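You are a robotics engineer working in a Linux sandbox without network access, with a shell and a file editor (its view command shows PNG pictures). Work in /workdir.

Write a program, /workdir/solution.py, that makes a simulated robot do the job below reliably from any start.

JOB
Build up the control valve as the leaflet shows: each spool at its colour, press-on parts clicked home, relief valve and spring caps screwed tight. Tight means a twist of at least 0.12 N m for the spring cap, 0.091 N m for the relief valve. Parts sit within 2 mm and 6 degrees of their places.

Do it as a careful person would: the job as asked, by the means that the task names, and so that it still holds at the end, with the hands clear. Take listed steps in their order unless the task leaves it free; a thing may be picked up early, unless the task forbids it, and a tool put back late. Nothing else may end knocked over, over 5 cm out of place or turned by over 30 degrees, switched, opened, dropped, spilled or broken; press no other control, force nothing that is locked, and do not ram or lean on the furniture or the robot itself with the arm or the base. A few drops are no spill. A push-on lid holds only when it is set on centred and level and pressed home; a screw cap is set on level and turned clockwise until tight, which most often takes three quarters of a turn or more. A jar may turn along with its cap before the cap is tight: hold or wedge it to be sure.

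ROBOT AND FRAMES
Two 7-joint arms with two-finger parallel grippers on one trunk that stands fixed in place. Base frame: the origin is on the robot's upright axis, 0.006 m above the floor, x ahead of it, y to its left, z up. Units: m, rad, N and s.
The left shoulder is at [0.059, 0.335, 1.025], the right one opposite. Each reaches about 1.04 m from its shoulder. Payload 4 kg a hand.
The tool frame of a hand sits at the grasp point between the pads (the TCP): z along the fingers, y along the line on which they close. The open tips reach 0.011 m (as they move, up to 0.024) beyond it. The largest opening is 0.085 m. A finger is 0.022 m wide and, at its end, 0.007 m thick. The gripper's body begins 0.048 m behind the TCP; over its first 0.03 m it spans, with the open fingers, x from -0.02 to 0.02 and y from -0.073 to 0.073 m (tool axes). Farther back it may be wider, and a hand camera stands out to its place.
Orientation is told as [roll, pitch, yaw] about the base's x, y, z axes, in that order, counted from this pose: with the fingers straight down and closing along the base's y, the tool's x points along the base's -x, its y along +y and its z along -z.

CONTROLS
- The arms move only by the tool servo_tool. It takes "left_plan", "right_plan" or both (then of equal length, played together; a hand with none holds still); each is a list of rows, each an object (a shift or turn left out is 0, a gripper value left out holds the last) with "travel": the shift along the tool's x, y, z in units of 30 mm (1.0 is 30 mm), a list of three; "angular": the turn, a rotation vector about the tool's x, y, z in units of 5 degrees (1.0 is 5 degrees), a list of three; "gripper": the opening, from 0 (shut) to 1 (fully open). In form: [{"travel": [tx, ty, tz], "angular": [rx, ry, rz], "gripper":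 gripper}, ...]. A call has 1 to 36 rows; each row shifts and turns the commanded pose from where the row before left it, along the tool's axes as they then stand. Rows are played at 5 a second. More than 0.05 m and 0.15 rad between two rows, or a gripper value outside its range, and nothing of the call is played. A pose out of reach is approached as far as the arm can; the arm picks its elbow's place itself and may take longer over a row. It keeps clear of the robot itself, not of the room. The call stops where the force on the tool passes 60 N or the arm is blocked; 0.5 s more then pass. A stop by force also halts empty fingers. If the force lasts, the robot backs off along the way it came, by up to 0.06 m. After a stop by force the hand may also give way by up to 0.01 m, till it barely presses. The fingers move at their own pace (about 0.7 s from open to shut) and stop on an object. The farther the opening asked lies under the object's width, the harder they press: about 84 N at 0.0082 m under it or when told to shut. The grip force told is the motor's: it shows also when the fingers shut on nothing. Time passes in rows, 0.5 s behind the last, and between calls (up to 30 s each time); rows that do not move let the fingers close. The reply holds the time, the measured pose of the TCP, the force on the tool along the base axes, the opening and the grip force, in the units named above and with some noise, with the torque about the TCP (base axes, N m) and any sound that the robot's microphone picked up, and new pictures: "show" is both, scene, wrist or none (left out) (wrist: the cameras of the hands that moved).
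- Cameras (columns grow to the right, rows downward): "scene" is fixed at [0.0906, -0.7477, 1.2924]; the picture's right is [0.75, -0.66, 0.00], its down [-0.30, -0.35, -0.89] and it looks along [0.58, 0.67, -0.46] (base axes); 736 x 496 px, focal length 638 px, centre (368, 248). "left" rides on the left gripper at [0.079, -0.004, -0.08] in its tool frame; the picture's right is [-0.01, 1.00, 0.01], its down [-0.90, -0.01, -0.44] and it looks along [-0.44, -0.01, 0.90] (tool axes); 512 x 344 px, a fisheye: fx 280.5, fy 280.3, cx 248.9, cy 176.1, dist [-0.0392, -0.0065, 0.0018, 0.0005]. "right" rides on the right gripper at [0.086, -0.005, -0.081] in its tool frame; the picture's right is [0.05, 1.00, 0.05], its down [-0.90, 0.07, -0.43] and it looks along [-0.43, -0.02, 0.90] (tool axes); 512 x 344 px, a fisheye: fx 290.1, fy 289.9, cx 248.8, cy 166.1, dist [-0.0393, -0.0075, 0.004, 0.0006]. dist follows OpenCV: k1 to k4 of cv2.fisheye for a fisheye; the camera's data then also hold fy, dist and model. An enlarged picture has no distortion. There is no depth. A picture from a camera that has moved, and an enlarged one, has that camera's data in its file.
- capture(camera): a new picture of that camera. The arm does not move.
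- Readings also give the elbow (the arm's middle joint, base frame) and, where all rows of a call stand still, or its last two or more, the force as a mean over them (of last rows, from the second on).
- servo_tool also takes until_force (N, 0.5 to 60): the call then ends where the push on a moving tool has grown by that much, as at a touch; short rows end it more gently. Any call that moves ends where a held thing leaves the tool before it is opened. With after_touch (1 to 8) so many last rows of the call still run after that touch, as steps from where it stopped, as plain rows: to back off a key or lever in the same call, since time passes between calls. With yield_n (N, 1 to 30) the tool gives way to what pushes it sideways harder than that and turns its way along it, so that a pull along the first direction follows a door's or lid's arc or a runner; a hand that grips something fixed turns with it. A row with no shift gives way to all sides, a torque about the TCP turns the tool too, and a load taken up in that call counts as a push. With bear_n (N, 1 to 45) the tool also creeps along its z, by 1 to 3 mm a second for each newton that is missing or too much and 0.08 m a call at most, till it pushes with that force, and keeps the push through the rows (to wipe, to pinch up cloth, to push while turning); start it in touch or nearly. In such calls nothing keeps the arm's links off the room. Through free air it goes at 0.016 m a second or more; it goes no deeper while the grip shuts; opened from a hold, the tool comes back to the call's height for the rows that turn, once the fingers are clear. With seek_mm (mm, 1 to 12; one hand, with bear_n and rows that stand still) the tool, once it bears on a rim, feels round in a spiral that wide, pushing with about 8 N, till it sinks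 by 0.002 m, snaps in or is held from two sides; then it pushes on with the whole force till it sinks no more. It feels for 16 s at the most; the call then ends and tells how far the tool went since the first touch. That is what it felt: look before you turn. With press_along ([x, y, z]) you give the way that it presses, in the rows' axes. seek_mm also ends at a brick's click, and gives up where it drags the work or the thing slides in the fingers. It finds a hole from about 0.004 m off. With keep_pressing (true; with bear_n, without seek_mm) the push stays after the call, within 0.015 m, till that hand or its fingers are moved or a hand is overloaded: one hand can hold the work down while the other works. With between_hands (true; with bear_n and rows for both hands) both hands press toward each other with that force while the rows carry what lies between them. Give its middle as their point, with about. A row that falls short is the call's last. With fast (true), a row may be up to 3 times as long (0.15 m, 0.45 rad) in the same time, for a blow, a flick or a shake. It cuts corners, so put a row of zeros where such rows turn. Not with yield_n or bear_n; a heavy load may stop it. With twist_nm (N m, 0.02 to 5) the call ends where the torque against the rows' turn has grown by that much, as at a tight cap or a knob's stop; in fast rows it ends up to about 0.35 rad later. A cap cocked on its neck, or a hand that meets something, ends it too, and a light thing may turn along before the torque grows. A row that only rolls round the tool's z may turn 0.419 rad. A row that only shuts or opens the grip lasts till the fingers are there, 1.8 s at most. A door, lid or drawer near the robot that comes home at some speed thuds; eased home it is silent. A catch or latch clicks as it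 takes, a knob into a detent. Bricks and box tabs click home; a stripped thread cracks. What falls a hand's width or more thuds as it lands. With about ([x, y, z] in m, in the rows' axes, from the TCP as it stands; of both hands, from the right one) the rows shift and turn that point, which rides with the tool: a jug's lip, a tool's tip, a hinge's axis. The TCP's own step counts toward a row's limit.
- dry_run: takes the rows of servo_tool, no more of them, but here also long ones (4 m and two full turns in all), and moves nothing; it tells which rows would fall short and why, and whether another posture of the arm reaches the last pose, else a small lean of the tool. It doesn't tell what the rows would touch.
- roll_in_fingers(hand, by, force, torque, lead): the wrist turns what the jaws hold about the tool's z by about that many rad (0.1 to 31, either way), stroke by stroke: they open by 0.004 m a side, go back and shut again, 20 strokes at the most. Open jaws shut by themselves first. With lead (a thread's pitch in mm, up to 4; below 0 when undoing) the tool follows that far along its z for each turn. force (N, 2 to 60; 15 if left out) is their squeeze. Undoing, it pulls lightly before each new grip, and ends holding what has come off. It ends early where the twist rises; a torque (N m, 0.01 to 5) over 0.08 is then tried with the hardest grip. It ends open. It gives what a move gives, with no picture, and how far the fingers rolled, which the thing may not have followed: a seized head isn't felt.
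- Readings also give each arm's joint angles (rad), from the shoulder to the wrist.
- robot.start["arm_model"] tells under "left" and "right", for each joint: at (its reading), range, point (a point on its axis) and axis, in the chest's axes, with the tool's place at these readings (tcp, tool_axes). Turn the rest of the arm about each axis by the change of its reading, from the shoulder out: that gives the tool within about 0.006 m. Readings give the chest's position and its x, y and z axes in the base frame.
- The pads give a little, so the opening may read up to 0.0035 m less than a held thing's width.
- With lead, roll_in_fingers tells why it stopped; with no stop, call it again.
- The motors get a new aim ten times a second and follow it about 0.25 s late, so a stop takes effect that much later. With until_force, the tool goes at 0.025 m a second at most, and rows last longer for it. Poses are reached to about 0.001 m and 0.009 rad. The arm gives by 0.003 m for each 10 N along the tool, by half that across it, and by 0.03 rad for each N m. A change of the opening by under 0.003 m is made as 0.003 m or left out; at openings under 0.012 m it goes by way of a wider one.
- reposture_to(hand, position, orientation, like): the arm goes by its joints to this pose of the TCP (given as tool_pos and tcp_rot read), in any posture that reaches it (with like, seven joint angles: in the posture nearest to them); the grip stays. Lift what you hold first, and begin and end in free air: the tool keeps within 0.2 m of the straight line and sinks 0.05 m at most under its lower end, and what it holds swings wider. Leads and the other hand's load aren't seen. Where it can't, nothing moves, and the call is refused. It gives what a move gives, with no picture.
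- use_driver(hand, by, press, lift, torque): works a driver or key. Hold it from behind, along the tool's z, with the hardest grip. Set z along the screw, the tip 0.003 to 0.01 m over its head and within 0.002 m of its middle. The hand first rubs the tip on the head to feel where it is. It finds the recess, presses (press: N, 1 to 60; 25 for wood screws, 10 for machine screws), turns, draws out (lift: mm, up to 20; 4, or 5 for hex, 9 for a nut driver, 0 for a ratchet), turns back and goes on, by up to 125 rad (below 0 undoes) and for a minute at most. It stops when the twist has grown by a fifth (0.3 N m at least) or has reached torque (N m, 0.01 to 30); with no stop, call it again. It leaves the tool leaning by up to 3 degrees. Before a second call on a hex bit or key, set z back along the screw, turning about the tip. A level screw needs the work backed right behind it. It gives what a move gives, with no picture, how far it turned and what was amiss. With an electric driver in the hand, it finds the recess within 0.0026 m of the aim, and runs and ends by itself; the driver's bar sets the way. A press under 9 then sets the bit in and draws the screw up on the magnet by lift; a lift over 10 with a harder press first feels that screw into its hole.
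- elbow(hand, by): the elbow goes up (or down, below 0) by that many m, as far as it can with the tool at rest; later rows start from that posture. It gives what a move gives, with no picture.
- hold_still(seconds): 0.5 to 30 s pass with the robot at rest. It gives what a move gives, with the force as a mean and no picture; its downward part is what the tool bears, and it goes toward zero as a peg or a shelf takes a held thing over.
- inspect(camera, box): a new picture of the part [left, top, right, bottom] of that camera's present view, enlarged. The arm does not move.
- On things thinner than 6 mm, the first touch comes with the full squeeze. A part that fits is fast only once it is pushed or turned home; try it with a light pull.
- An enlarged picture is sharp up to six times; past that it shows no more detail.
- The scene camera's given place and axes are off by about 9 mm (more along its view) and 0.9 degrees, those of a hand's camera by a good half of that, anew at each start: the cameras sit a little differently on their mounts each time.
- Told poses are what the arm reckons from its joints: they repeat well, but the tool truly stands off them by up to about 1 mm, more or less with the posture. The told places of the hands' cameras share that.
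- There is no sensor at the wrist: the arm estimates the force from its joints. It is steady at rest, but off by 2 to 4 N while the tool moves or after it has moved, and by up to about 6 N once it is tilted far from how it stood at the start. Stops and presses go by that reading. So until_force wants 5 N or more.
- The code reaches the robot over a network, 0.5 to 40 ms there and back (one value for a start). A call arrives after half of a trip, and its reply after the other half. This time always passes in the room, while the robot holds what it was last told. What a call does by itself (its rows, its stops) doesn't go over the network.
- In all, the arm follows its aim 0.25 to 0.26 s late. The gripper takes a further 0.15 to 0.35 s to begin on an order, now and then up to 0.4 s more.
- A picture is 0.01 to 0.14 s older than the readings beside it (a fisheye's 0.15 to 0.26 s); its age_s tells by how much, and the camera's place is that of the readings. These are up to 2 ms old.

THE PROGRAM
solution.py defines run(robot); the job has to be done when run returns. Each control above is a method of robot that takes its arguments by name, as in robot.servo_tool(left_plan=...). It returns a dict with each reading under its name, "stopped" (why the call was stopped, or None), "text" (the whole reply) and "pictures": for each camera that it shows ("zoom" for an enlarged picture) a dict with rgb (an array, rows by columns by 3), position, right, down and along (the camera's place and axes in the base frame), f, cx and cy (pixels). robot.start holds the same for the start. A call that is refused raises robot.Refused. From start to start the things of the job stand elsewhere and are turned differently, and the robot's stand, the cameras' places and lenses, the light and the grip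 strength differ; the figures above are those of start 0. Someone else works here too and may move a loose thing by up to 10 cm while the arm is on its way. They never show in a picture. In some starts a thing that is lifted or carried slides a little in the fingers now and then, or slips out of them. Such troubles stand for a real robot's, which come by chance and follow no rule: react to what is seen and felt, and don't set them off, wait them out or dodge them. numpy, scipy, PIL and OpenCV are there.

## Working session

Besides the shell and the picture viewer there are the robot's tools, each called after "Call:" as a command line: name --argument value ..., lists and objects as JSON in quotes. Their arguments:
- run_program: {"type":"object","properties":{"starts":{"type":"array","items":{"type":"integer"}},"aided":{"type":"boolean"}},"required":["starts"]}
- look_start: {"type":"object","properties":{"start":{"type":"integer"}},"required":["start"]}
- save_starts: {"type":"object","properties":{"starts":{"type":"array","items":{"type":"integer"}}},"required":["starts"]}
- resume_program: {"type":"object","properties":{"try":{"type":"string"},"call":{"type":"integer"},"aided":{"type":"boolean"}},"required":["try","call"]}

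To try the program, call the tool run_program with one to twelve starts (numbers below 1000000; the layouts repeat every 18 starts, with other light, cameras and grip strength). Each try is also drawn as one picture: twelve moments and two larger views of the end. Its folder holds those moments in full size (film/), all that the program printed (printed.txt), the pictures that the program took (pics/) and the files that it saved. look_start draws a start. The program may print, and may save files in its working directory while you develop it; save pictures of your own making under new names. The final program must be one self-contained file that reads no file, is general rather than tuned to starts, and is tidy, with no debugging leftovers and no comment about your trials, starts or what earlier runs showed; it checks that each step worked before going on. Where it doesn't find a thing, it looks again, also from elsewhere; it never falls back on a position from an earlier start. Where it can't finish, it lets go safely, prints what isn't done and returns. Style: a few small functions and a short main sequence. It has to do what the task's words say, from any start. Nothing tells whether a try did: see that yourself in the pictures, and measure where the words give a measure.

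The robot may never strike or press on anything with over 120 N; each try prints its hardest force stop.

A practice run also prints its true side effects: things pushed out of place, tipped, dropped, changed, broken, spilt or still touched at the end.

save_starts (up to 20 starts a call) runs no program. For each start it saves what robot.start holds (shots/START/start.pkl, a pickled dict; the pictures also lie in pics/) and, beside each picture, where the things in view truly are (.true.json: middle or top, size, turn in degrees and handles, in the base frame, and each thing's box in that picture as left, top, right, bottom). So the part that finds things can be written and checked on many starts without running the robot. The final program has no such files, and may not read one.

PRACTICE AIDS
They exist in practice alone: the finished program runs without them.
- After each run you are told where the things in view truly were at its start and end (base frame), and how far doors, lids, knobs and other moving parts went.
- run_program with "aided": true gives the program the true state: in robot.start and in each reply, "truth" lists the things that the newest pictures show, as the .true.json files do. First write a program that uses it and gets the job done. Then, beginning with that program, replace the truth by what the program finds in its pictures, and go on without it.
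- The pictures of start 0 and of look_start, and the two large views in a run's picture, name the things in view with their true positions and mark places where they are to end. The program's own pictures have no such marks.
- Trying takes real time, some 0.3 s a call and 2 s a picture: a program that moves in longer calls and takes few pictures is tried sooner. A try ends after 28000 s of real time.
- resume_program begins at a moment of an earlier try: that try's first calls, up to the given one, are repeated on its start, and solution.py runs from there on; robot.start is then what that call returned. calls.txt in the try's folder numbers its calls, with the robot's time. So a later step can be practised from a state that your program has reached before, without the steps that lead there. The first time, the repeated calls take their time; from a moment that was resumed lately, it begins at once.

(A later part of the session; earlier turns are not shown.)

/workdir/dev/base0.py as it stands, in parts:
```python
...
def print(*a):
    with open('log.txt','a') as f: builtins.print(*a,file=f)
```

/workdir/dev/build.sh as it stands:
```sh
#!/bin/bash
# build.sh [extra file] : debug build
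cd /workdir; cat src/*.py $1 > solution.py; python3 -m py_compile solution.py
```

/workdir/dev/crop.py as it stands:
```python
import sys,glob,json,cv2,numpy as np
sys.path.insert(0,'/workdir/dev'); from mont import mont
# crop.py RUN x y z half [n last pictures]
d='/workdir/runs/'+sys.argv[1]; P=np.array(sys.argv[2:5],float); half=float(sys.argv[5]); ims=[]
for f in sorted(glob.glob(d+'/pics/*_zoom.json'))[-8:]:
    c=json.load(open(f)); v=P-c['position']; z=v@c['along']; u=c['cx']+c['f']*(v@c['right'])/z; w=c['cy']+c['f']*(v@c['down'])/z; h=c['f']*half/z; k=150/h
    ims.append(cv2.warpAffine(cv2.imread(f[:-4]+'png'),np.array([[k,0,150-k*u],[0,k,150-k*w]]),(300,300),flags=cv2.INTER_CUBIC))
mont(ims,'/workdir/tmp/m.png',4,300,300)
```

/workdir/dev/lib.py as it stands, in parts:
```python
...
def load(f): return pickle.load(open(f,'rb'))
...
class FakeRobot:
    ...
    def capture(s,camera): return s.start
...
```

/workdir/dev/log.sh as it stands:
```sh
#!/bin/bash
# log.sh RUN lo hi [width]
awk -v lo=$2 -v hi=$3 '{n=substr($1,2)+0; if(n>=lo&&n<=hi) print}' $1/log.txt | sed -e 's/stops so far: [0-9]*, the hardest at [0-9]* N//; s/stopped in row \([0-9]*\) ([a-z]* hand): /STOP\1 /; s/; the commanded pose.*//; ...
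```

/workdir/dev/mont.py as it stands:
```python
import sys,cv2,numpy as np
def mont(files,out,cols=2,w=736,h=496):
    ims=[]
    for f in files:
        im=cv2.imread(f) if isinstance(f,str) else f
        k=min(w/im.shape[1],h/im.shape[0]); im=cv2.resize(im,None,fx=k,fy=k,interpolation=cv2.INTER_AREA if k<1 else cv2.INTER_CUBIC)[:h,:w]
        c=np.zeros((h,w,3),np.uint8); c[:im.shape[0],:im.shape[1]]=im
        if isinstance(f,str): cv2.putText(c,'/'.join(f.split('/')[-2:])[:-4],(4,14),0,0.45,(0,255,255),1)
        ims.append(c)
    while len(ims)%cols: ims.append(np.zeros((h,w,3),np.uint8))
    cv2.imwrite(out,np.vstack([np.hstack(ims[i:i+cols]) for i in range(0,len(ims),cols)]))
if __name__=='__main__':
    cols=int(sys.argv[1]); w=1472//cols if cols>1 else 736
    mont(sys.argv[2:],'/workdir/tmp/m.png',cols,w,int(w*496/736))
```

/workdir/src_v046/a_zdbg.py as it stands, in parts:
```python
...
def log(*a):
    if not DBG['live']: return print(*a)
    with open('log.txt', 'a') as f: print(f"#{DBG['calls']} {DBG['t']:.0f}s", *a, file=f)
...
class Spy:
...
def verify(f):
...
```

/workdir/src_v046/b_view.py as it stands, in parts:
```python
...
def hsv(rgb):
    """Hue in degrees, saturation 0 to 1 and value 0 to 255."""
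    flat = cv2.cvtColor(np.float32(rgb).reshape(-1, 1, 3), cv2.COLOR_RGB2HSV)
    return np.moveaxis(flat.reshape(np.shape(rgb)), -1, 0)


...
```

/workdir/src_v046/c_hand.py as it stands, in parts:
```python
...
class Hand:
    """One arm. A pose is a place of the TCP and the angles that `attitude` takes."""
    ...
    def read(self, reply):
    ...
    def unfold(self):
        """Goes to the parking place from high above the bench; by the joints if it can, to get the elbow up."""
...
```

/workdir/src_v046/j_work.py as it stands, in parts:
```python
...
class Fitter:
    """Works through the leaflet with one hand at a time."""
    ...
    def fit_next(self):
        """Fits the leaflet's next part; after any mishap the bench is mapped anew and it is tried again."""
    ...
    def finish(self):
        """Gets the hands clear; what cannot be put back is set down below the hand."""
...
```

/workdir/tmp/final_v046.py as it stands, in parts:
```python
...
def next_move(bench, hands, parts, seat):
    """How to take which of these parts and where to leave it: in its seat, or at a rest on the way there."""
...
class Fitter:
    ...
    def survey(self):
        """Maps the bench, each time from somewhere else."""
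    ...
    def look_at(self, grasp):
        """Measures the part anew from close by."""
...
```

View /workdir/runs/046_start142/film.png

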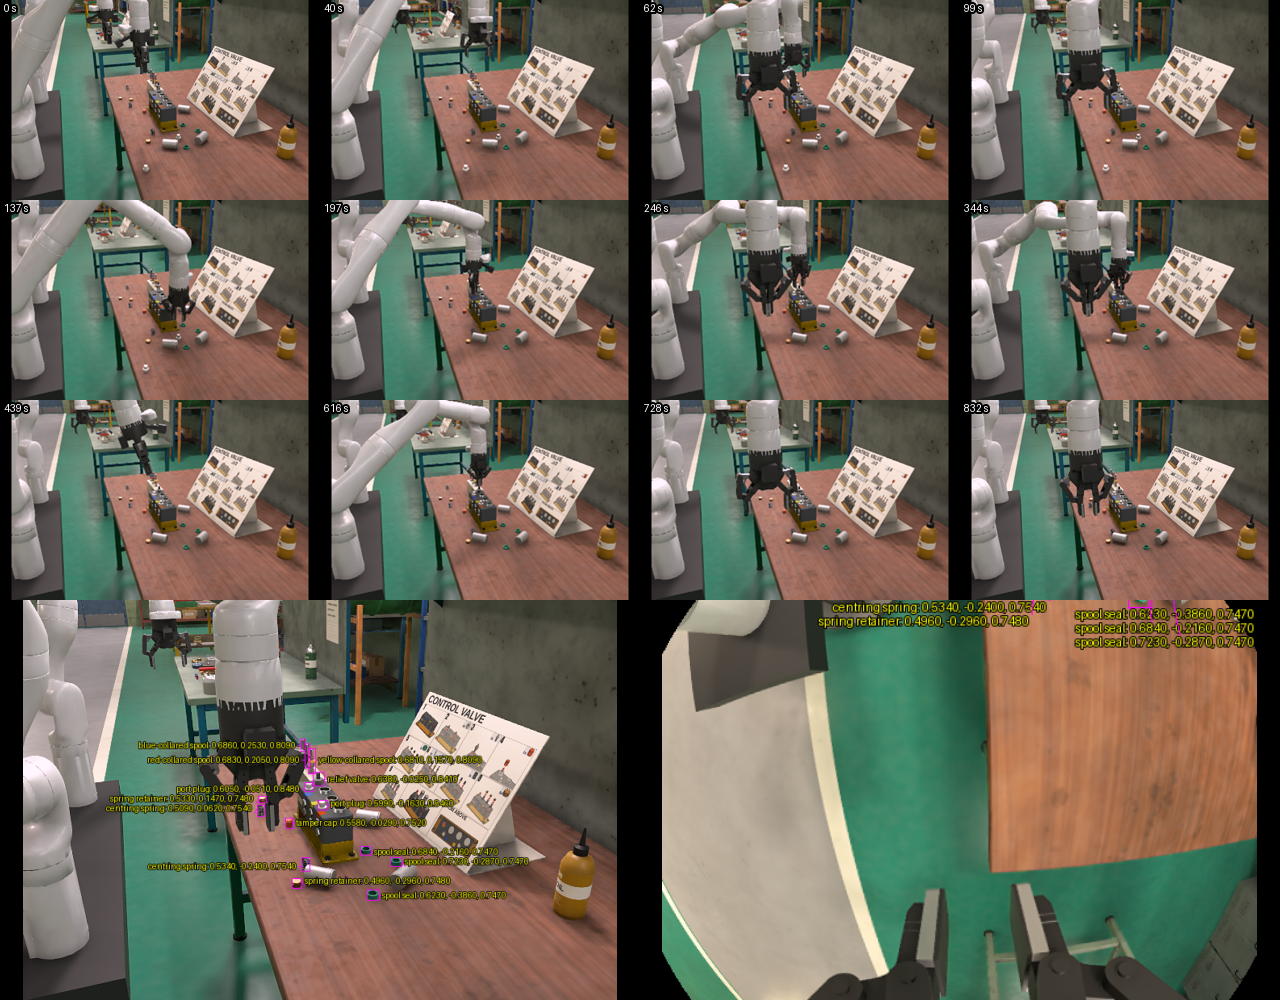

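```bash
cd /workdir && cat > tmp/x_two.py <<'E'


def run(robot):
    robot = Spy(robot)
    hands = [Hand(robot, side) for side in ("right", "left")]
    for hand in hands:
        hand.unfold()
    f = Fitter(hands); f.fit_next(); f.fit_next(); f.finish(); verify(f)
E
dev/build.sh tmp/x_two.py
```

```text
(no output)
```

Call:
run_program --starts '[142]' --aided true

```text
start 142: the program ran to its end; ended at 207 s after 101 calls; force stops 0; side effects: none; picture: runs/048_start142/film.png
truly, at the start (base frame, m): blue-collared spool middle [0.686, 0.253, 0.809], turned -177.0 degrees; centring spring middle [0.534, -0.24, 0.754], turned 162.0 degrees; yellow-collared spool middle [0.681, 0.157, 0.809], turned -18.0 degrees; centring spring middle [0.509, 0.062, 0.754], turned 162.0 degrees; red-collared spool middle [0.683, 0.205, 0.809], turned 166.0 degrees; centring spring middle [0.555, 0.326, 0.754], turned 69.0 degrees; port plug middle [0.62, -0.314, 0.753], turned 15.0 degrees; port plug middle [0.436, -0.466, 0.753], turned -164.0 degrees; relief valve middle [0.679, 0.109, 0.813], turned -44.0 degrees; tamper cap middle [0.558, -0.029, 0.752], turned 152.0 degrees; spool seal middle [0.623, -0.386, 0.747], turned -139.0 degrees; spool seal middle [0.684, -0.216, 0.747], turned -115.0 degrees; spool seal middle [0.723, -0.287, 0.747], turned -122.0 degrees; spring retainer middle [0.482, 0.185, 0.748], turned -107.0 degrees; spring retainer middle [0.533, 0.147, 0.748], turned 69.0 degrees; spring retainer middle [0.496, -0.296, 0.748], turned 145.0 degrees
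truly, at the end (base frame, m): blue-collared spool middle [0.686, 0.253, 0.809], turned -177.0 degrees; centring spring middle [0.534, -0.24, 0.754], turned 162.0 degrees; yellow-collared spool middle [0.681, 0.157, 0.809], turned -18.0 degrees; centring spring middle [0.509, 0.062, 0.754], turned 162.0 degrees; red-collared spool middle [0.683, 0.205, 0.809], turned 166.0 degrees; centring spring middle [0.555, 0.326, 0.754], turned 69.0 degrees; port plug middle [0.599, -0.163, 0.846], turned -46.0 degrees; port plug middle [0.604, -0.051, 0.846], turned 166.0 degrees; relief valve middle [0.679, 0.109, 0.813], turned -44.0 degrees; tamper cap middle [0.558, -0.029, 0.752], turned 152.0 degrees; spool seal middle [0.623, -0.386, 0.747], turned -139.0 degrees; spool seal middle [0.684, -0.216, 0.747], turned -115.0 degrees; spool seal middle [0.723, -0.287, 0.747], turned -122.0 degrees; spring retainer middle [0.482, 0.185, 0.748], turned -107.0 degrees; spring retainer middle [0.533, 0.147, 0.748], turned 69.0 degrees; spring retainer middle [0.496, -0.296, 0.748], turned 145.0 degrees
```

```bash
cd /workdir && dev/log.sh runs/048_start142 56 130 330 | grep -vE "elbow|identify"
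```

```text
#58 137s seen [-0.5 0.125 0. ] [0. 0. 1.] ('port plug', [0.62, -0.314, 0.753], [0.742, 0.764], 0, 15.0)
#58 137s MOVE port plug right cost 0.5 lean 10 hc 0.0 | [0.62 -0.314 0.753] ax [0. 0. 1.] yaw 4.19 tilt 10 c 0.2 fall 0 open 16 | [0.599 -0.163 0.847] ax [0. 0. 1.] yaw 3.14 tilt 10 c 0.4 fall 0 open 16
#60 144s [lower 0.7806] r p=[0.6174 -0.3171 0.7812] a=[4.194 0.151 -0.086] F=[3.3 0.8 -0.4] Tz=0.13 w=0.0296 gf=0.1
#61 146s [gripped 0.0135 off [0.6831 0. 0.7327]] r p=[0.6175 -0.3171 0.7816] a=[4.194 0.151 -0.086] F=[1.9 0.1 -0.8] Tz=0.06 w=0.0136 gf=20.0
#62 146s gripped in hand [0.5498 -0.0305 0.0966] 0.39 w 0.0136 ('port plug', [0.62, -0.314, 0.753], [0.742, 0.765], 1, 15.0) [0.6196 -0.3134 0.7533]
#65 152s carried in hand [-0.2456 -0.126 -0.0442] 0.38 w 0.0136 ('port plug', [0.598, -0.163, 0.867], [0.856, 0.878], 2, -45.0) [0.5983 -0.1628 0.867 ]
#66 153s foot off [-0.1456 0.606 -19.8803]
#67 155s [lower 0.8665] r p=[0.5956 -0.1626 0.876 ] a=[3.146 -0.003 -0.176] F=[1. 1.5 1.1] Tz=0.13 w=0.0136 gf=19.6 STOP6 force
#67 155s set down 0.5 True
#71 161s [lower 0.8751] r p=[0.5983 -0.1627 0.8827] a=[3.141 0.005 -0.003] F=[0. 1.3 0.7] Tz=0.14 w=0.0 gf=47.7 STOP5 force
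#72 163s [press 15] r p=[0.5984 -0.1628 0.8822] a=[3.141 0.007 -0.011] F=[-1.1 1. 14.9] Tz=0.18 w=0.0 gf=47.7
#73 166s [HEARD] heard: snap right ['right_plan', 'bear_n', 'press_along']
#73 166s [press 25] r p=[0.5982 -0.163 0.8808] a=[3.141 0.01 -0.016] F=[-1. 1.1 25.6] Tz=0.19 w=0.0 gf=47.5 heard: snap
#74 168s [press 5] r p=[0.5986 -0.1627 0.8811] a=[3.141 0.003 -0. ] F=[-0.1 0.8 5.1] Tz=0.18 w=0.0 gf=47.9
#75 168s felt -0.3 clicked True
#75 168s ===== port plug
#75 168s MOVE port plug right cost 0.2 lean 0 hc 0.0 | [0.436 -0.465 0.753] ax [0. 0. 1.] yaw 3.14 tilt 0 c 0.1 fall 0 open 16 | [0.604 -0.051 0.847] ax [0. 0. 1.] yaw 2.62 tilt 0 c 0.1 fall 0 open 16
#78 176s seen [-0.25 -0.125 0. ] [0. 0. 1.] ('port plug', [0.436, -0.466, 0.753], [0.742, 0.764], 0, -164.0)
#78 176s MOVE port plug right cost 0.2 lean 0 hc 0.0 | [0.436 -0.465 0.753] ax [0. 0. 1.] yaw 3.14 tilt 0 c 0.1 fall 0 open 16 | [0.604 -0.051 0.847] ax [0. 0. 1.] yaw 2.62 tilt 0 c 0.1 fall 0 open 16
#80 183s [lower 0.7791] r p=[0.4368 -0.4652 0.7792] a=[3.141 0.002 -0. ] F=[0. -0.2 0.3] Tz=0.12 w=0.0299 gf=0.0
#81 185s [gripped 0.0135 off [-0.7999 0. 0.1461]] r p=[0.4369 -0.4651 0.7793] a=[3.141 0. -0. ] F=[0.1 -0.1 0.4] Tz=0.15 w=0.0133 gf=19.5
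#82 185s gripped in hand [0.2498 -0.3751 0. ] 0.33 w 0.0133 ('port plug', [0.436, -0.465, 0.753], [0.742, 0.764], 0, -164.0) [0.4361 -0.4651 0.753 ]
#85 191s carried in hand [0.712 -0.2667 -0.0021] 0.35 w 0.0133 ('port plug', [0.605, -0.052, 0.867], [0.856, 0.878], 0, 166.0) [0.6049 -0.0519 0.8674]
#86 192s foot off [-0.4288 0.232 -20.1734]
#87 194s [lower 0.8645] r p=[0.6053 -0.0522 0.8741] a=[2.618 0.001 0.003] F=[-1.1 -0.7 2.1] Tz=0.23 w=0.0133 gf=19.9 STOP6 force
#87 194s set down 0.6 True
#91 201s [HEARD] heard: snap right ['right_plan', 'until_force']
#91 201s [lower 0.8751] r p=[0.6057 -0.0516 0.8815] a=[2.618 0.001 0.003] F=[-0.3 -0.3 0.9] Tz=0.19 w=0.0 gf=41.5 heard: snap STOP5 force
#92 202s felt 0.4 clicked True
#101 207s VERIFY 0.1 0.1 -28.2! -113.8! -100.5! -100.5! -100.5! -18.5! -18.5! -18.5! -116.5! -116.5! -116.5! -140.9! -140.9! -140.9! 999.0! 999.0! 999.0!
```

```bash
cd /workdir && cat > solution.py <<'E'
def run(robot):
    s = robot.start
    print({k: s.get(k) for k in ('t', 'heard', 'stopped', 'right_tool_pos', 'right_force')})
    r = robot.capture(camera='scene')
    print([t for t in r['truth'] if 'plug' in t['name']])
E
```

```text
(no output)
```

Call:
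resume_program --try "046_start142" --call 87 --aided true

```text
start 142: the program ran to its end; ended at 202 s after 1 calls; force stops 0; side effects: sv plug is still touched; picture: runs/049_start142/film.png
truly, at the start (base frame, m): blue-collared spool middle [0.686, 0.253, 0.809], turned -177.0 degrees; centring spring middle [0.534, -0.24, 0.754], turned 162.0 degrees; yellow-collared spool middle [0.681, 0.157, 0.809], turned -18.0 degrees; centring spring middle [0.509, 0.062, 0.754], turned 162.0 degrees; red-collared spool middle [0.683, 0.205, 0.809], turned 166.0 degrees; centring spring middle [0.555, 0.326, 0.754], turned 69.0 degrees; port plug middle [0.62, -0.314, 0.753], turned 15.0 degrees; port plug middle [0.436, -0.466, 0.753], turned -164.0 degrees; relief valve middle [0.679, 0.109, 0.813], turned -44.0 degrees; tamper cap middle [0.558, -0.029, 0.752], turned 152.0 degrees; spool seal middle [0.623, -0.386, 0.747], turned -139.0 degrees; spool seal middle [0.684, -0.216, 0.747], turned -115.0 degrees; spool seal middle [0.723, -0.287, 0.747], turned -122.0 degrees; spring retainer middle [0.482, 0.185, 0.748], turned -107.0 degrees; spring retainer middle [0.533, 0.147, 0.748], turned 69.0 degrees; spring retainer middle [0.496, -0.296, 0.748], turned 145.0 degrees
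truly, at the end (base frame, m): blue-collared spool middle [0.686, 0.253, 0.809], turned -177.0 degrees; centring spring middle [0.534, -0.24, 0.754], turned 162.0 degrees; yellow-collared spool middle [0.681, 0.157, 0.809], turned -18.0 degrees; centring spring middle [0.509, 0.062, 0.754], turned 162.0 degrees; red-collared spool middle [0.683, 0.205, 0.809], turned 166.0 degrees; centring spring middle [0.555, 0.326, 0.754], turned 69.0 degrees; port plug middle [0.599, -0.163, 0.846], turned -49.0 degrees; port plug middle [0.605, -0.051, 0.848], turned 166.0 degrees; relief valve middle [0.679, 0.109, 0.813], turned -44.0 degrees; tamper cap middle [0.558, -0.029, 0.752], turned 152.0 degrees; spool seal middle [0.623, -0.386, 0.747], turned -139.0 degrees; spool seal middle [0.684, -0.216, 0.747], turned -115.0 degrees; spool seal middle [0.723, -0.287, 0.747], turned -122.0 degrees; spring retainer middle [0.482, 0.185, 0.748], turned -107.0 degrees; spring retainer middle [0.533, 0.147, 0.748], turned 69.0 degrees; spring retainer middle [0.496, -0.296, 0.748], turned 145.0 degrees
{'t': 202.3, 'heard': 'snap', 'stopped': "stopped in row 5 (right hand): the force on the tool changed by as much as was asked; the commanded pose now lies on the row's line, as far along as the tool got", 'right_tool_pos': [0.6051, -0.052, 0.8827], 'right_force': [-1.7, -0.6, 1.4]}
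[{'name': 'port plug', 'centre': [0.599, -0.163, 0.846], 'size': [0.021, 0.021, 0.022], 'yaw': -49.0, 'tilt': 0, 'foot_top_z': [0.835, 0.857]}, {'name': 'port plug', 'centre': [0.605, -0.051, 0.848], 'size': [0.021, 0.021, 0.022], 'yaw': 166.0, 'tilt': 0, 'foot_top_z': [0.836, 0.859]}]
```

```bash
cd /workdir && cat > solution.py <<'E'
def run(robot):
    for f in (5, 10, 15, 25):
        s = robot.servo_tool(right_plan=[{}] * 8, bear_n=f)
        r = robot.capture(camera='scene')
        print(f, [s.get(k) for k in ('heard', 'right_tool_pos', 'right_force')], [(t['centre'], t['foot_top_z']) for t in r['truth'] if 'plug' in t['name']])
E
grep -h "felt" runs/04[12]*/log.txt | awk '{print $4}' | sort -n | uniq -c | awk '{printf "%s:%s ", $2, $1}'
```

```text
(no output)
```

Call:
resume_program --try "046_start142" --call 87 --aided true

```text
start 142: the program ran to its end; ended at 211 s after 8 calls; force stops 0; side effects: sv plug is still touched; picture: runs/050_start142/film.png
truly, at the start (base frame, m): blue-collared spool middle [0.686, 0.253, 0.809], turned -177.0 degrees; centring spring middle [0.534, -0.24, 0.754], turned 162.0 degrees; yellow-collared spool middle [0.681, 0.157, 0.809], turned -18.0 degrees; centring spring middle [0.509, 0.062, 0.754], turned 162.0 degrees; red-collared spool middle [0.683, 0.205, 0.809], turned 166.0 degrees; centring spring middle [0.555, 0.326, 0.754], turned 69.0 degrees; port plug middle [0.62, -0.314, 0.753], turned 15.0 degrees; port plug middle [0.436, -0.466, 0.753], turned -164.0 degrees; relief valve middle [0.679, 0.109, 0.813], turned -44.0 degrees; tamper cap middle [0.558, -0.029, 0.752], turned 152.0 degrees; spool seal middle [0.623, -0.386, 0.747], turned -139.0 degrees; spool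 seal middle [0.684, -0.216, 0.747], turned -115.0 degrees; spool seal middle [0.723, -0.287, 0.747], turned -122.0 degrees; spring retainer middle [0.482, 0.185, 0.748], turned -107.0 degrees; spring retainer middle [0.533, 0.147, 0.748], turned 69.0 degrees; spring retainer middle [0.496, -0.296, 0.748], turned 145.0 degrees
truly, at the end (base frame, m): blue-collared spool middle [0.686, 0.253, 0.809], turned -177.0 degrees; centring spring middle [0.534, -0.24, 0.754], turned 162.0 degrees; yellow-collared spool middle [0.681, 0.157, 0.809], turned -18.0 degrees; centring spring middle [0.509, 0.062, 0.754], turned 162.0 degrees; red-collared spool middle [0.683, 0.205, 0.809], turned 166.0 degrees; centring spring middle [0.555, 0.326, 0.754], turned 69.0 degrees; port plug middle [0.599, -0.163, 0.846], turned -49.0 degrees; port plug middle [0.605, -0.051, 0.848], turned 166.0 degrees; relief valve middle [0.679, 0.109, 0.813], turned -44.0 degrees; tamper cap middle [0.558, -0.029, 0.752], turned 152.0 degrees; spool seal middle [0.623, -0.386, 0.747], turned -139.0 degrees; spool seal middle [0.684, -0.216, 0.747], turned -115.0 degrees; spool seal middle [0.723, -0.287, 0.747], turned -122.0 degrees; spring retainer middle [0.482, 0.185, 0.748], turned -107.0 degrees; spring retainer middle [0.533, 0.147, 0.748], turned 69.0 degrees; spring retainer middle [0.496, -0.296, 0.748], turned 145.0 degrees
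5 [None, [0.6053, -0.0519, 0.8826], [-1.7, -0.8, 4.9]] [([0.599, -0.163, 0.846], [0.835, 0.857]), ([0.605, -0.051, 0.848], [0.836, 0.859])]
10 [None, [0.6053, -0.0519, 0.8826], [-2.3, -1.9, 9.8]] [([0.599, -0.163, 0.846], [0.835, 0.857]), ([0.605, -0.051, 0.848], [0.836, 0.859])]
15 [None, [0.6053, -0.0519, 0.8825], [-3.7, -2.6, 14.1]] [([0.599, -0.163, 0.846], [0.835, 0.857]), ([0.605, -0.051, 0.848], [0.836, 0.859])]
25 [None, [0.6053, -0.0519, 0.8824], [-7.4, -4.4, 24.2]] [([0.599, -0.163, 0.846], [0.835, 0.857]), ([0.605, -0.051, 0.848], [0.836, 0.859])]
```

```bash
cd /workdir && cp tmp/final_v046.py solution.py; ls shots | sort -n | tr '\n' ' '; ls shots/0 shots/0/pics; df -h /workdir | tail -1; du -sh runs shots
```

```text
0 1 2 3 4 5 6 7 8 9 10 11 12 13 14 15 16 17 18 19 20 21 22 23 24 25 26 27 28 29 30 31 32 33 34 35 36 39 59 62 71 shots/0:
pics
start.pkl

shots/0/pics:
000_left.json
000_left.png
000_left.true.json
000_right.json
000_right.png
000_right.true.json
000_scene.json
000_scene.png
000_scene.true.json
/dev/vda        252G   11G   71G  13% /
8.8G	runs
128M	shots
```

Call:
save_starts --starts '[1000,1001,1002,1003,1004,1005,1006,1007,1008,1009,1010,1011,1012,1013,1014,1015,1016,1017,1018,1019]'

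```text
shots/1000: start.pkl, pics/000_scene.true.json, pics/000_right.true.json, pics/000_left.true.json
shots/1001: start.pkl, pics/000_scene.true.json, pics/000_right.true.json, pics/000_left.true.json
shots/1002: start.pkl, pics/000_scene.true.json, pics/000_right.true.json, pics/000_left.true.json
shots/1003: start.pkl, pics/000_scene.true.json, pics/000_right.true.json, pics/000_left.true.json
shots/1004: start.pkl, pics/000_scene.true.json, pics/000_right.true.json, pics/000_left.true.json
shots/1005: start.pkl, pics/000_scene.true.json, pics/000_right.true.json, pics/000_left.true.json
shots/1006: start.pkl, pics/000_scene.true.json, pics/000_right.true.json, pics/000_left.true.json
shots/1007: start.pkl, pics/000_scene.true.json, pics/000_right.true.json, pics/000_left.true.json
shots/1008: start.pkl, pics/000_scene.true.json, pics/000_right.true.json, pics/000_left.true.json
shots/1009: start.pkl, pics/000_scene.true.json, pics/000_right.true.json, pics/000_left.true.json
shots/1010: start.pkl, pics/000_scene.true.json, pics/000_right.true.json, pics/000_left.true.json
shots/1011: start.pkl, pics/000_scene.true.json, pics/000_right.true.json, pics/000_left.true.json
shots/1012: start.pkl, pics/000_scene.true.json, pics/000_right.true.json, pics/000_left.true.json
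shots/1013: start.pkl, pics/000_scene.true.json, pics/000_right.true.json, pics/000_left.true.json
shots/1014: start.pkl, pics/000_scene.true.json, pics/000_right.true.json, pics/000_left.true.json
shots/1015: start.pkl, pics/000_scene.true.json, pics/000_right.true.json, pics/000_left.true.json
shots/1016: start.pkl, pics/000_scene.true.json, pics/000_right.true.json, pics/000_left.true.json
shots/1017: start.pkl, pics/000_scene.true.json, pics/000_right.true.json, pics/000_left.true.json
shots/1018: start.pkl, pics/000_scene.true.json, pics/000_right.true.json, pics/000_left.true.json
shots/1019: start.pkl, pics/000_scene.true.json, pics/000_right.true.json, pics/000_left.true.json
```

Call:
save_starts --starts '[1020,1021,1022,1023,1024,1025,1026,1027,1028,1029,1030,1031,1032,1033,1034,1035,1036,1037,1038,1039]'

```text
shots/1020: start.pkl, pics/000_scene.true.json, pics/000_right.true.json, pics/000_left.true.json
shots/1021: start.pkl, pics/000_scene.true.json, pics/000_right.true.json, pics/000_left.true.json
shots/1022: start.pkl, pics/000_scene.true.json, pics/000_right.true.json, pics/000_left.true.json
shots/1023: start.pkl, pics/000_scene.true.json, pics/000_right.true.json, pics/000_left.true.json
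shots/1024: start.pkl, pics/000_scene.true.json, pics/000_right.true.json, pics/000_left.true.json
shots/1025: start.pkl, pics/000_scene.true.json, pics/000_right.true.json, pics/000_left.true.json
shots/1026: start.pkl, pics/000_scene.true.json, pics/000_right.true.json, pics/000_left.true.json
shots/1027: start.pkl, pics/000_scene.true.json, pics/000_right.true.json, pics/000_left.true.json
shots/1028: start.pkl, pics/000_scene.true.json, pics/000_right.true.json, pics/000_left.true.json
shots/1029: start.pkl, pics/000_scene.true.json, pics/000_right.true.json, pics/000_left.true.json
shots/1030: start.pkl, pics/000_scene.true.json, pics/000_right.true.json, pics/000_left.true.json
shots/1031: start.pkl, pics/000_scene.true.json, pics/000_right.true.json, pics/000_left.true.json
shots/1032: start.pkl, pics/000_scene.true.json, pics/000_right.true.json, pics/000_left.true.json
shots/1033: start.pkl, pics/000_scene.true.json, pics/000_right.true.json, pics/000_left.true.json
shots/1034: start.pkl, pics/000_scene.true.json, pics/000_right.true.json, pics/000_left.true.json
shots/1035: start.pkl, pics/000_scene.true.json, pics/000_right.true.json, pics/000_left.true.json
shots/1036: start.pkl, pics/000_scene.true.json, pics/000_right.true.json, pics/000_left.true.json
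shots/1037: start.pkl, pics/000_scene.true.json, pics/000_right.true.json, pics/000_left.true.json
shots/1038: start.pkl, pics/000_scene.true.json, pics/000_right.true.json, pics/000_left.true.json
shots/1039: start.pkl, pics/000_scene.true.json, pics/000_right.true.json, pics/000_left.true.json
```

Call:
save_starts --starts '[1040,1041,1042,1043,1044,1045,1046,1047,1048,1049,1050,1051,1052,1053,1054,1055,1056,1057,1058,1059]'

```text
shots/1040: start.pkl, pics/000_scene.true.json, pics/000_right.true.json, pics/000_left.true.json
shots/1041: start.pkl, pics/000_scene.true.json, pics/000_right.true.json, pics/000_left.true.json
shots/1042: start.pkl, pics/000_scene.true.json, pics/000_right.true.json, pics/000_left.true.json
shots/1043: start.pkl, pics/000_scene.true.json, pics/000_right.true.json, pics/000_left.true.json
shots/1044: start.pkl, pics/000_scene.true.json, pics/000_right.true.json, pics/000_left.true.json
shots/1045: start.pkl, pics/000_scene.true.json, pics/000_right.true.json, pics/000_left.true.json
shots/1046: start.pkl, pics/000_scene.true.json, pics/000_right.true.json, pics/000_left.true.json
shots/1047: start.pkl, pics/000_scene.true.json, pics/000_right.true.json, pics/000_left.true.json
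shots/1048: start.pkl, pics/000_scene.true.json, pics/000_right.true.json, pics/000_left.true.json
shots/1049: start.pkl, pics/000_scene.true.json, pics/000_right.true.json, pics/000_left.true.json
shots/1050: start.pkl, pics/000_scene.true.json, pics/000_right.true.json, pics/000_left.true.json
shots/1051: start.pkl, pics/000_scene.true.json, pics/000_right.true.json, pics/000_left.true.json
shots/1052: start.pkl, pics/000_scene.true.json, pics/000_right.true.json, pics/000_left.true.json
shots/1053: start.pkl, pics/000_scene.true.json, pics/000_right.true.json, pics/000_left.true.json
shots/1054: start.pkl, pics/000_scene.true.json, pics/000_right.true.json, pics/000_left.true.json
shots/1055: start.pkl, pics/000_scene.true.json, pics/000_right.true.json, pics/000_left.true.json
shots/1056: start.pkl, pics/000_scene.true.json, pics/000_right.true.json, pics/000_left.true.json
shots/1057: start.pkl, pics/000_scene.true.json, pics/000_right.true.json, pics/000_left.true.json
shots/1058: start.pkl, pics/000_scene.true.json, pics/000_right.true.json, pics/000_left.true.json
shots/1059: start.pkl, pics/000_scene.true.json, pics/000_right.true.json, pics/000_left.true.json
```

Call:
save_starts --starts '[1060,1061,1062,1063,1064,1065,1066,1067,1068,1069,1070,1071,1072,1073,1074,1075,1076,1077,1078,1079]'

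```text
shots/1060: start.pkl, pics/000_scene.true.json, pics/000_right.true.json, pics/000_left.true.json
shots/1061: start.pkl, pics/000_scene.true.json, pics/000_right.true.json, pics/000_left.true.json
shots/1062: start.pkl, pics/000_scene.true.json, pics/000_right.true.json, pics/000_left.true.json
shots/1063: start.pkl, pics/000_scene.true.json, pics/000_right.true.json, pics/000_left.true.json
shots/1064: start.pkl, pics/000_scene.true.json, pics/000_right.true.json, pics/000_left.true.json
shots/1065: start.pkl, pics/000_scene.true.json, pics/000_right.true.json, pics/000_left.true.json
shots/1066: start.pkl, pics/000_scene.true.json, pics/000_right.true.json, pics/000_left.true.json
shots/1067: start.pkl, pics/000_scene.true.json, pics/000_right.true.json, pics/000_left.true.json
shots/1068: start.pkl, pics/000_scene.true.json, pics/000_right.true.json, pics/000_left.true.json
shots/1069: start.pkl, pics/000_scene.true.json, pics/000_right.true.json, pics/000_left.true.json
shots/1070: start.pkl, pics/000_scene.true.json, pics/000_right.true.json, pics/000_left.true.json
shots/1071: start.pkl, pics/000_scene.true.json, pics/000_right.true.json, pics/000_left.true.json
shots/1072: start.pkl, pics/000_scene.true.json, pics/000_right.true.json, pics/000_left.true.json
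shots/1073: start.pkl, pics/000_scene.true.json, pics/000_right.true.json, pics/000_left.true.json
shots/1074: start.pkl, pics/000_scene.true.json, pics/000_right.true.json, pics/000_left.true.json
shots/1075: start.pkl, pics/000_scene.true.json, pics/000_right.true.json, pics/000_left.true.json
shots/1076: start.pkl, pics/000_scene.true.json, pics/000_right.true.json, pics/000_left.true.json
shots/1077: start.pkl, pics/000_scene.true.json, pics/000_right.true.json, pics/000_left.true.json
shots/1078: start.pkl, pics/000_scene.true.json, pics/000_right.true.json, pics/000_left.true.json
shots/1079: start.pkl, pics/000_scene.true.json, pics/000_right.true.json, pics/000_left.true.json
```

Call:
save_starts --starts '[1080,1081,1082,1083,1084,1085,1086,1087,1088,1089,1090,1091,1092,1093,1094,1095,1096,1097,1098,1099]'

```text
shots/1080: start.pkl, pics/000_scene.true.json, pics/000_right.true.json, pics/000_left.true.json
shots/1081: start.pkl, pics/000_scene.true.json, pics/000_right.true.json, pics/000_left.true.json
shots/1082: start.pkl, pics/000_scene.true.json, pics/000_right.true.json, pics/000_left.true.json
shots/1083: start.pkl, pics/000_scene.true.json, pics/000_right.true.json, pics/000_left.true.json
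shots/1084: start.pkl, pics/000_scene.true.json, pics/000_right.true.json, pics/000_left.true.json
shots/1085: start.pkl, pics/000_scene.true.json, pics/000_right.true.json, pics/000_left.true.json
shots/1086: start.pkl, pics/000_scene.true.json, pics/000_right.true.json, pics/000_left.true.json
shots/1087: start.pkl, pics/000_scene.true.json, pics/000_right.true.json, pics/000_left.true.json
shots/1088: start.pkl, pics/000_scene.true.json, pics/000_right.true.json, pics/000_left.true.json
shots/1089: start.pkl, pics/000_scene.true.json, pics/000_right.true.json, pics/000_left.true.json
shots/1090: start.pkl, pics/000_scene.true.json, pics/000_right.true.json, pics/000_left.true.json
shots/1091: start.pkl, pics/000_scene.true.json, pics/000_right.true.json, pics/000_left.true.json
shots/1092: start.pkl, pics/000_scene.true.json, pics/000_right.true.json, pics/000_left.true.json
shots/1093: start.pkl, pics/000_scene.true.json, pics/000_right.true.json, pics/000_left.true.json
shots/1094: start.pkl, pics/000_scene.true.json, pics/000_right.true.json, pics/000_left.true.json
shots/1095: start.pkl, pics/000_scene.true.json, pics/000_right.true.json, pics/000_left.true.json
shots/1096: start.pkl, pics/000_scene.true.json, pics/000_right.true.json, pics/000_left.true.json
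shots/1097: start.pkl, pics/000_scene.true.json, pics/000_right.true.json, pics/000_left.true.json
shots/1098: start.pkl, pics/000_scene.true.json, pics/000_right.true.json, pics/000_left.true.json
shots/1099: start.pkl, pics/000_scene.true.json, pics/000_right.true.json, pics/000_left.true.json
```

Call:
save_starts --starts '[1100,1101,1102,1103,1104,1105,1106,1107,1108,1109,1110,1111,1112,1113,1114,1115,1116,132,142,144]'

```text
shots/1100: start.pkl, pics/000_scene.true.json, pics/000_right.true.json, pics/000_left.true.json
shots/1101: start.pkl, pics/000_scene.true.json, pics/000_right.true.json, pics/000_left.true.json
shots/1102: start.pkl, pics/000_scene.true.json, pics/000_right.true.json, pics/000_left.true.json
shots/1103: start.pkl, pics/000_scene.true.json, pics/000_right.true.json, pics/000_left.true.json
shots/1104: start.pkl, pics/000_scene.true.json, pics/000_right.true.json, pics/000_left.true.json
shots/1105: start.pkl, pics/000_scene.true.json, pics/000_right.true.json, pics/000_left.true.json
shots/1106: start.pkl, pics/000_scene.true.json, pics/000_right.true.json, pics/000_left.true.json
shots/1107: start.pkl, pics/000_scene.true.json, pics/000_right.true.json, pics/000_left.true.json
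shots/1108: start.pkl, pics/000_scene.true.json, pics/000_right.true.json, pics/000_left.true.json
shots/1109: start.pkl, pics/000_scene.true.json, pics/000_right.true.json, pics/000_left.true.json
shots/1110: start.pkl, pics/000_scene.true.json, pics/000_right.true.json, pics/000_left.true.json
shots/1111: start.pkl, pics/000_scene.true.json, pics/000_right.true.json, pics/000_left.true.json
shots/1112: start.pkl, pics/000_scene.true.json, pics/000_right.true.json, pics/000_left.true.json
shots/1113: start.pkl, pics/000_scene.true.json, pics/000_right.true.json, pics/000_left.true.json
shots/1114: start.pkl, pics/000_scene.true.json, pics/000_right.true.json, pics/000_left.true.json
shots/1115: start.pkl, pics/000_scene.true.json, pics/000_right.true.json, pics/000_left.true.json
shots/1116: start.pkl, pics/000_scene.true.json, pics/000_right.true.json, pics/000_left.true.json
shots/132: start.pkl, pics/000_scene.true.json, pics/000_right.true.json, pics/000_left.true.json
shots/142: start.pkl, pics/000_scene.true.json, pics/000_right.true.json, pics/000_left.true.json
shots/144: start.pkl, pics/000_scene.true.json, pics/000_right.true.json, pics/000_left.true.json
```

```bash
cd /workdir; cat > tmp/t69.py <<'E'
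exec(open('/workdir/dev/lib.py').read())
R=[]
for d in sorted(glob.glob('shots/*'),key=lambda d:int(d[6:])):
    S=load(d+'/start.pkl'); r=[]
    for side in ('left','right'):
        rgb=S['pictures'][side]['rgb'][:200,100:400]; hue,sat,val=hsv(rgb)
        brown=((hue<66)|(hue>350))&(sat>0.12)&(sat<0.88)&(val>20)
        r.append(np.median(rgb[brown],0))
    R.append((int(d[6:]),np.array(r)))
C=np.array([r[1] for r in R]); N=np.array([r[0] for r in R]); L=np.log(C+8)
hue,sat,val=hsv(C)
for name,x in (('red',C[...,0]),('redder',L[...,0]-L[...,1]),('yellower',L[...,1]-L[...,2]),('hue',hue),('sat',sat)):
    lo,hi=np.argsort(x.min(1))[:6],np.argsort(-x.max(1))[:8]
    print(name,'lo',[f'{N[i]}:{x[i].min():.2f}' for i in lo],'hi',[f'{N[i]}:{x[i].max():.2f}' for i in hi],'142',x[N==142].round(2))
E
python3 tmp/t69.py; python3 dev/crop.py 046_start144 0.695 0.165 0.746 0.1
```

```text
red lo ['1064:90.00', '21:93.00', '1023:94.00', '1066:95.00', '1036:95.00', '1093:95.00'] hi ['1074:215.00', '142:198.00', '1037:193.00', '1109:188.00', '1080:185.00', '1077:185.00', '0:184.00', '1091:178.00'] 142 [[198. 176.]]
redder lo ['1107:-0.02', '1083:0.02', '1098:0.05', '4:0.06', '1038:0.06', '19:0.06'] hi ['142:0.39', '24:0.38', '1109:0.37', '27:0.37', '1057:0.37', '1030:0.36', '32:0.35', '1075:0.34'] 142 [[0.33 0.39]]
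yellower lo ['1109:0.05', '1029:0.06', '1056:0.06', '1000:0.06', '1075:0.06', '6:0.07'] hi ['2:0.62', '1062:0.59', '1097:0.59', '1076:0.56', '1025:0.56', '5:0.54', '19:0.53', '23:0.53'] 142 [[0.2 0.3]]
hue lo ['1109:6.18', '1075:7.83', '1000:8.89', '1029:9.47', '1034:10.91', '12:11.58'] hi ['1107:63.64', '1083:55.26', '4:52.65', '19:52.39', '23:50.00', '1028:49.79', '1038:49.79', '31:49.17'] 142 [[19.06 20.87]]
sat lo ['1086:0.21', '1102:0.22', '1098:0.22', '1009:0.24', '1108:0.25', '1056:0.25'] hi ['1097:0.59', '1013:0.58', '2:0.57', '1076:0.57', '1062:0.56', '1025:0.55', '20:0.54', '27:0.53'] 142 [[0.43 0.52]]
```

View /workdir/tmp/m.png

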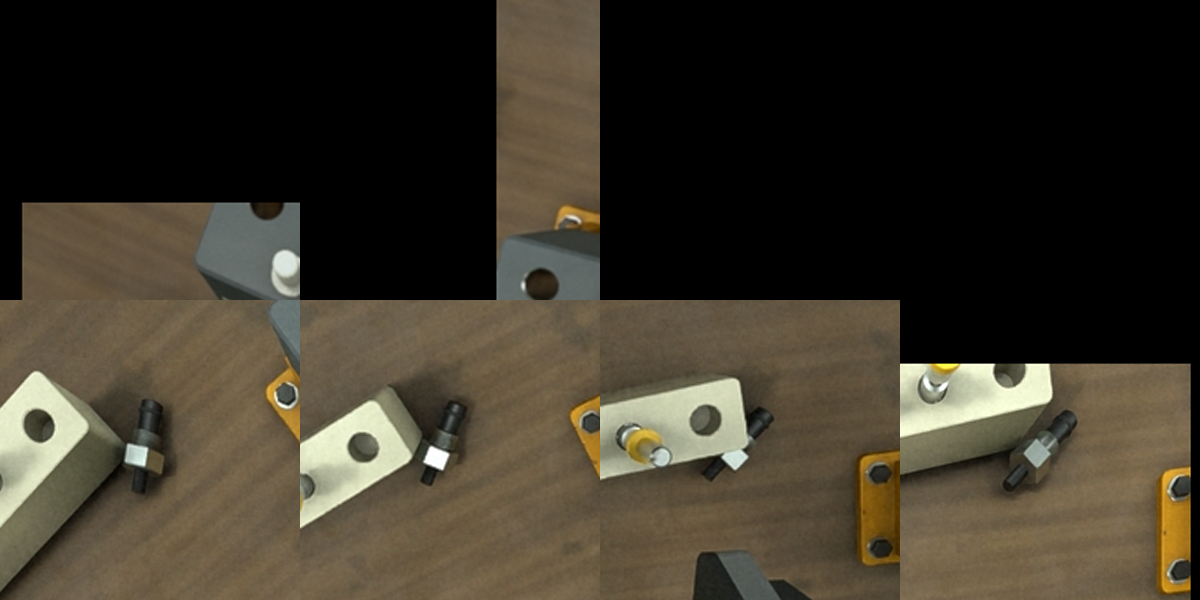

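```bash
cd /workdir
cat > tmp/x_survey2.py <<'E'


def run(robot):
    robot = Spy(robot)
    hands = [Hand(robot, side) for side in ("right", "left")]
    for hand in hands:
        hand.unfold()
    try:
        f = Fitter(hands); f.survey()
    except Trouble as t:
        return log('TROUBLE', t)
    for seat in {str(s): s for s in f.seats}.values():
        try:
            parts = list(filter(seat.suits, f.bench.loose))
            if parts:
                f.look_at(next_move(f.bench, hands, parts, seat)[0])
        except Trouble as t:
            log('TROUBLE', seat, t)
E
dev/build.sh tmp/x_survey2.py
```

```text
(no output)
```

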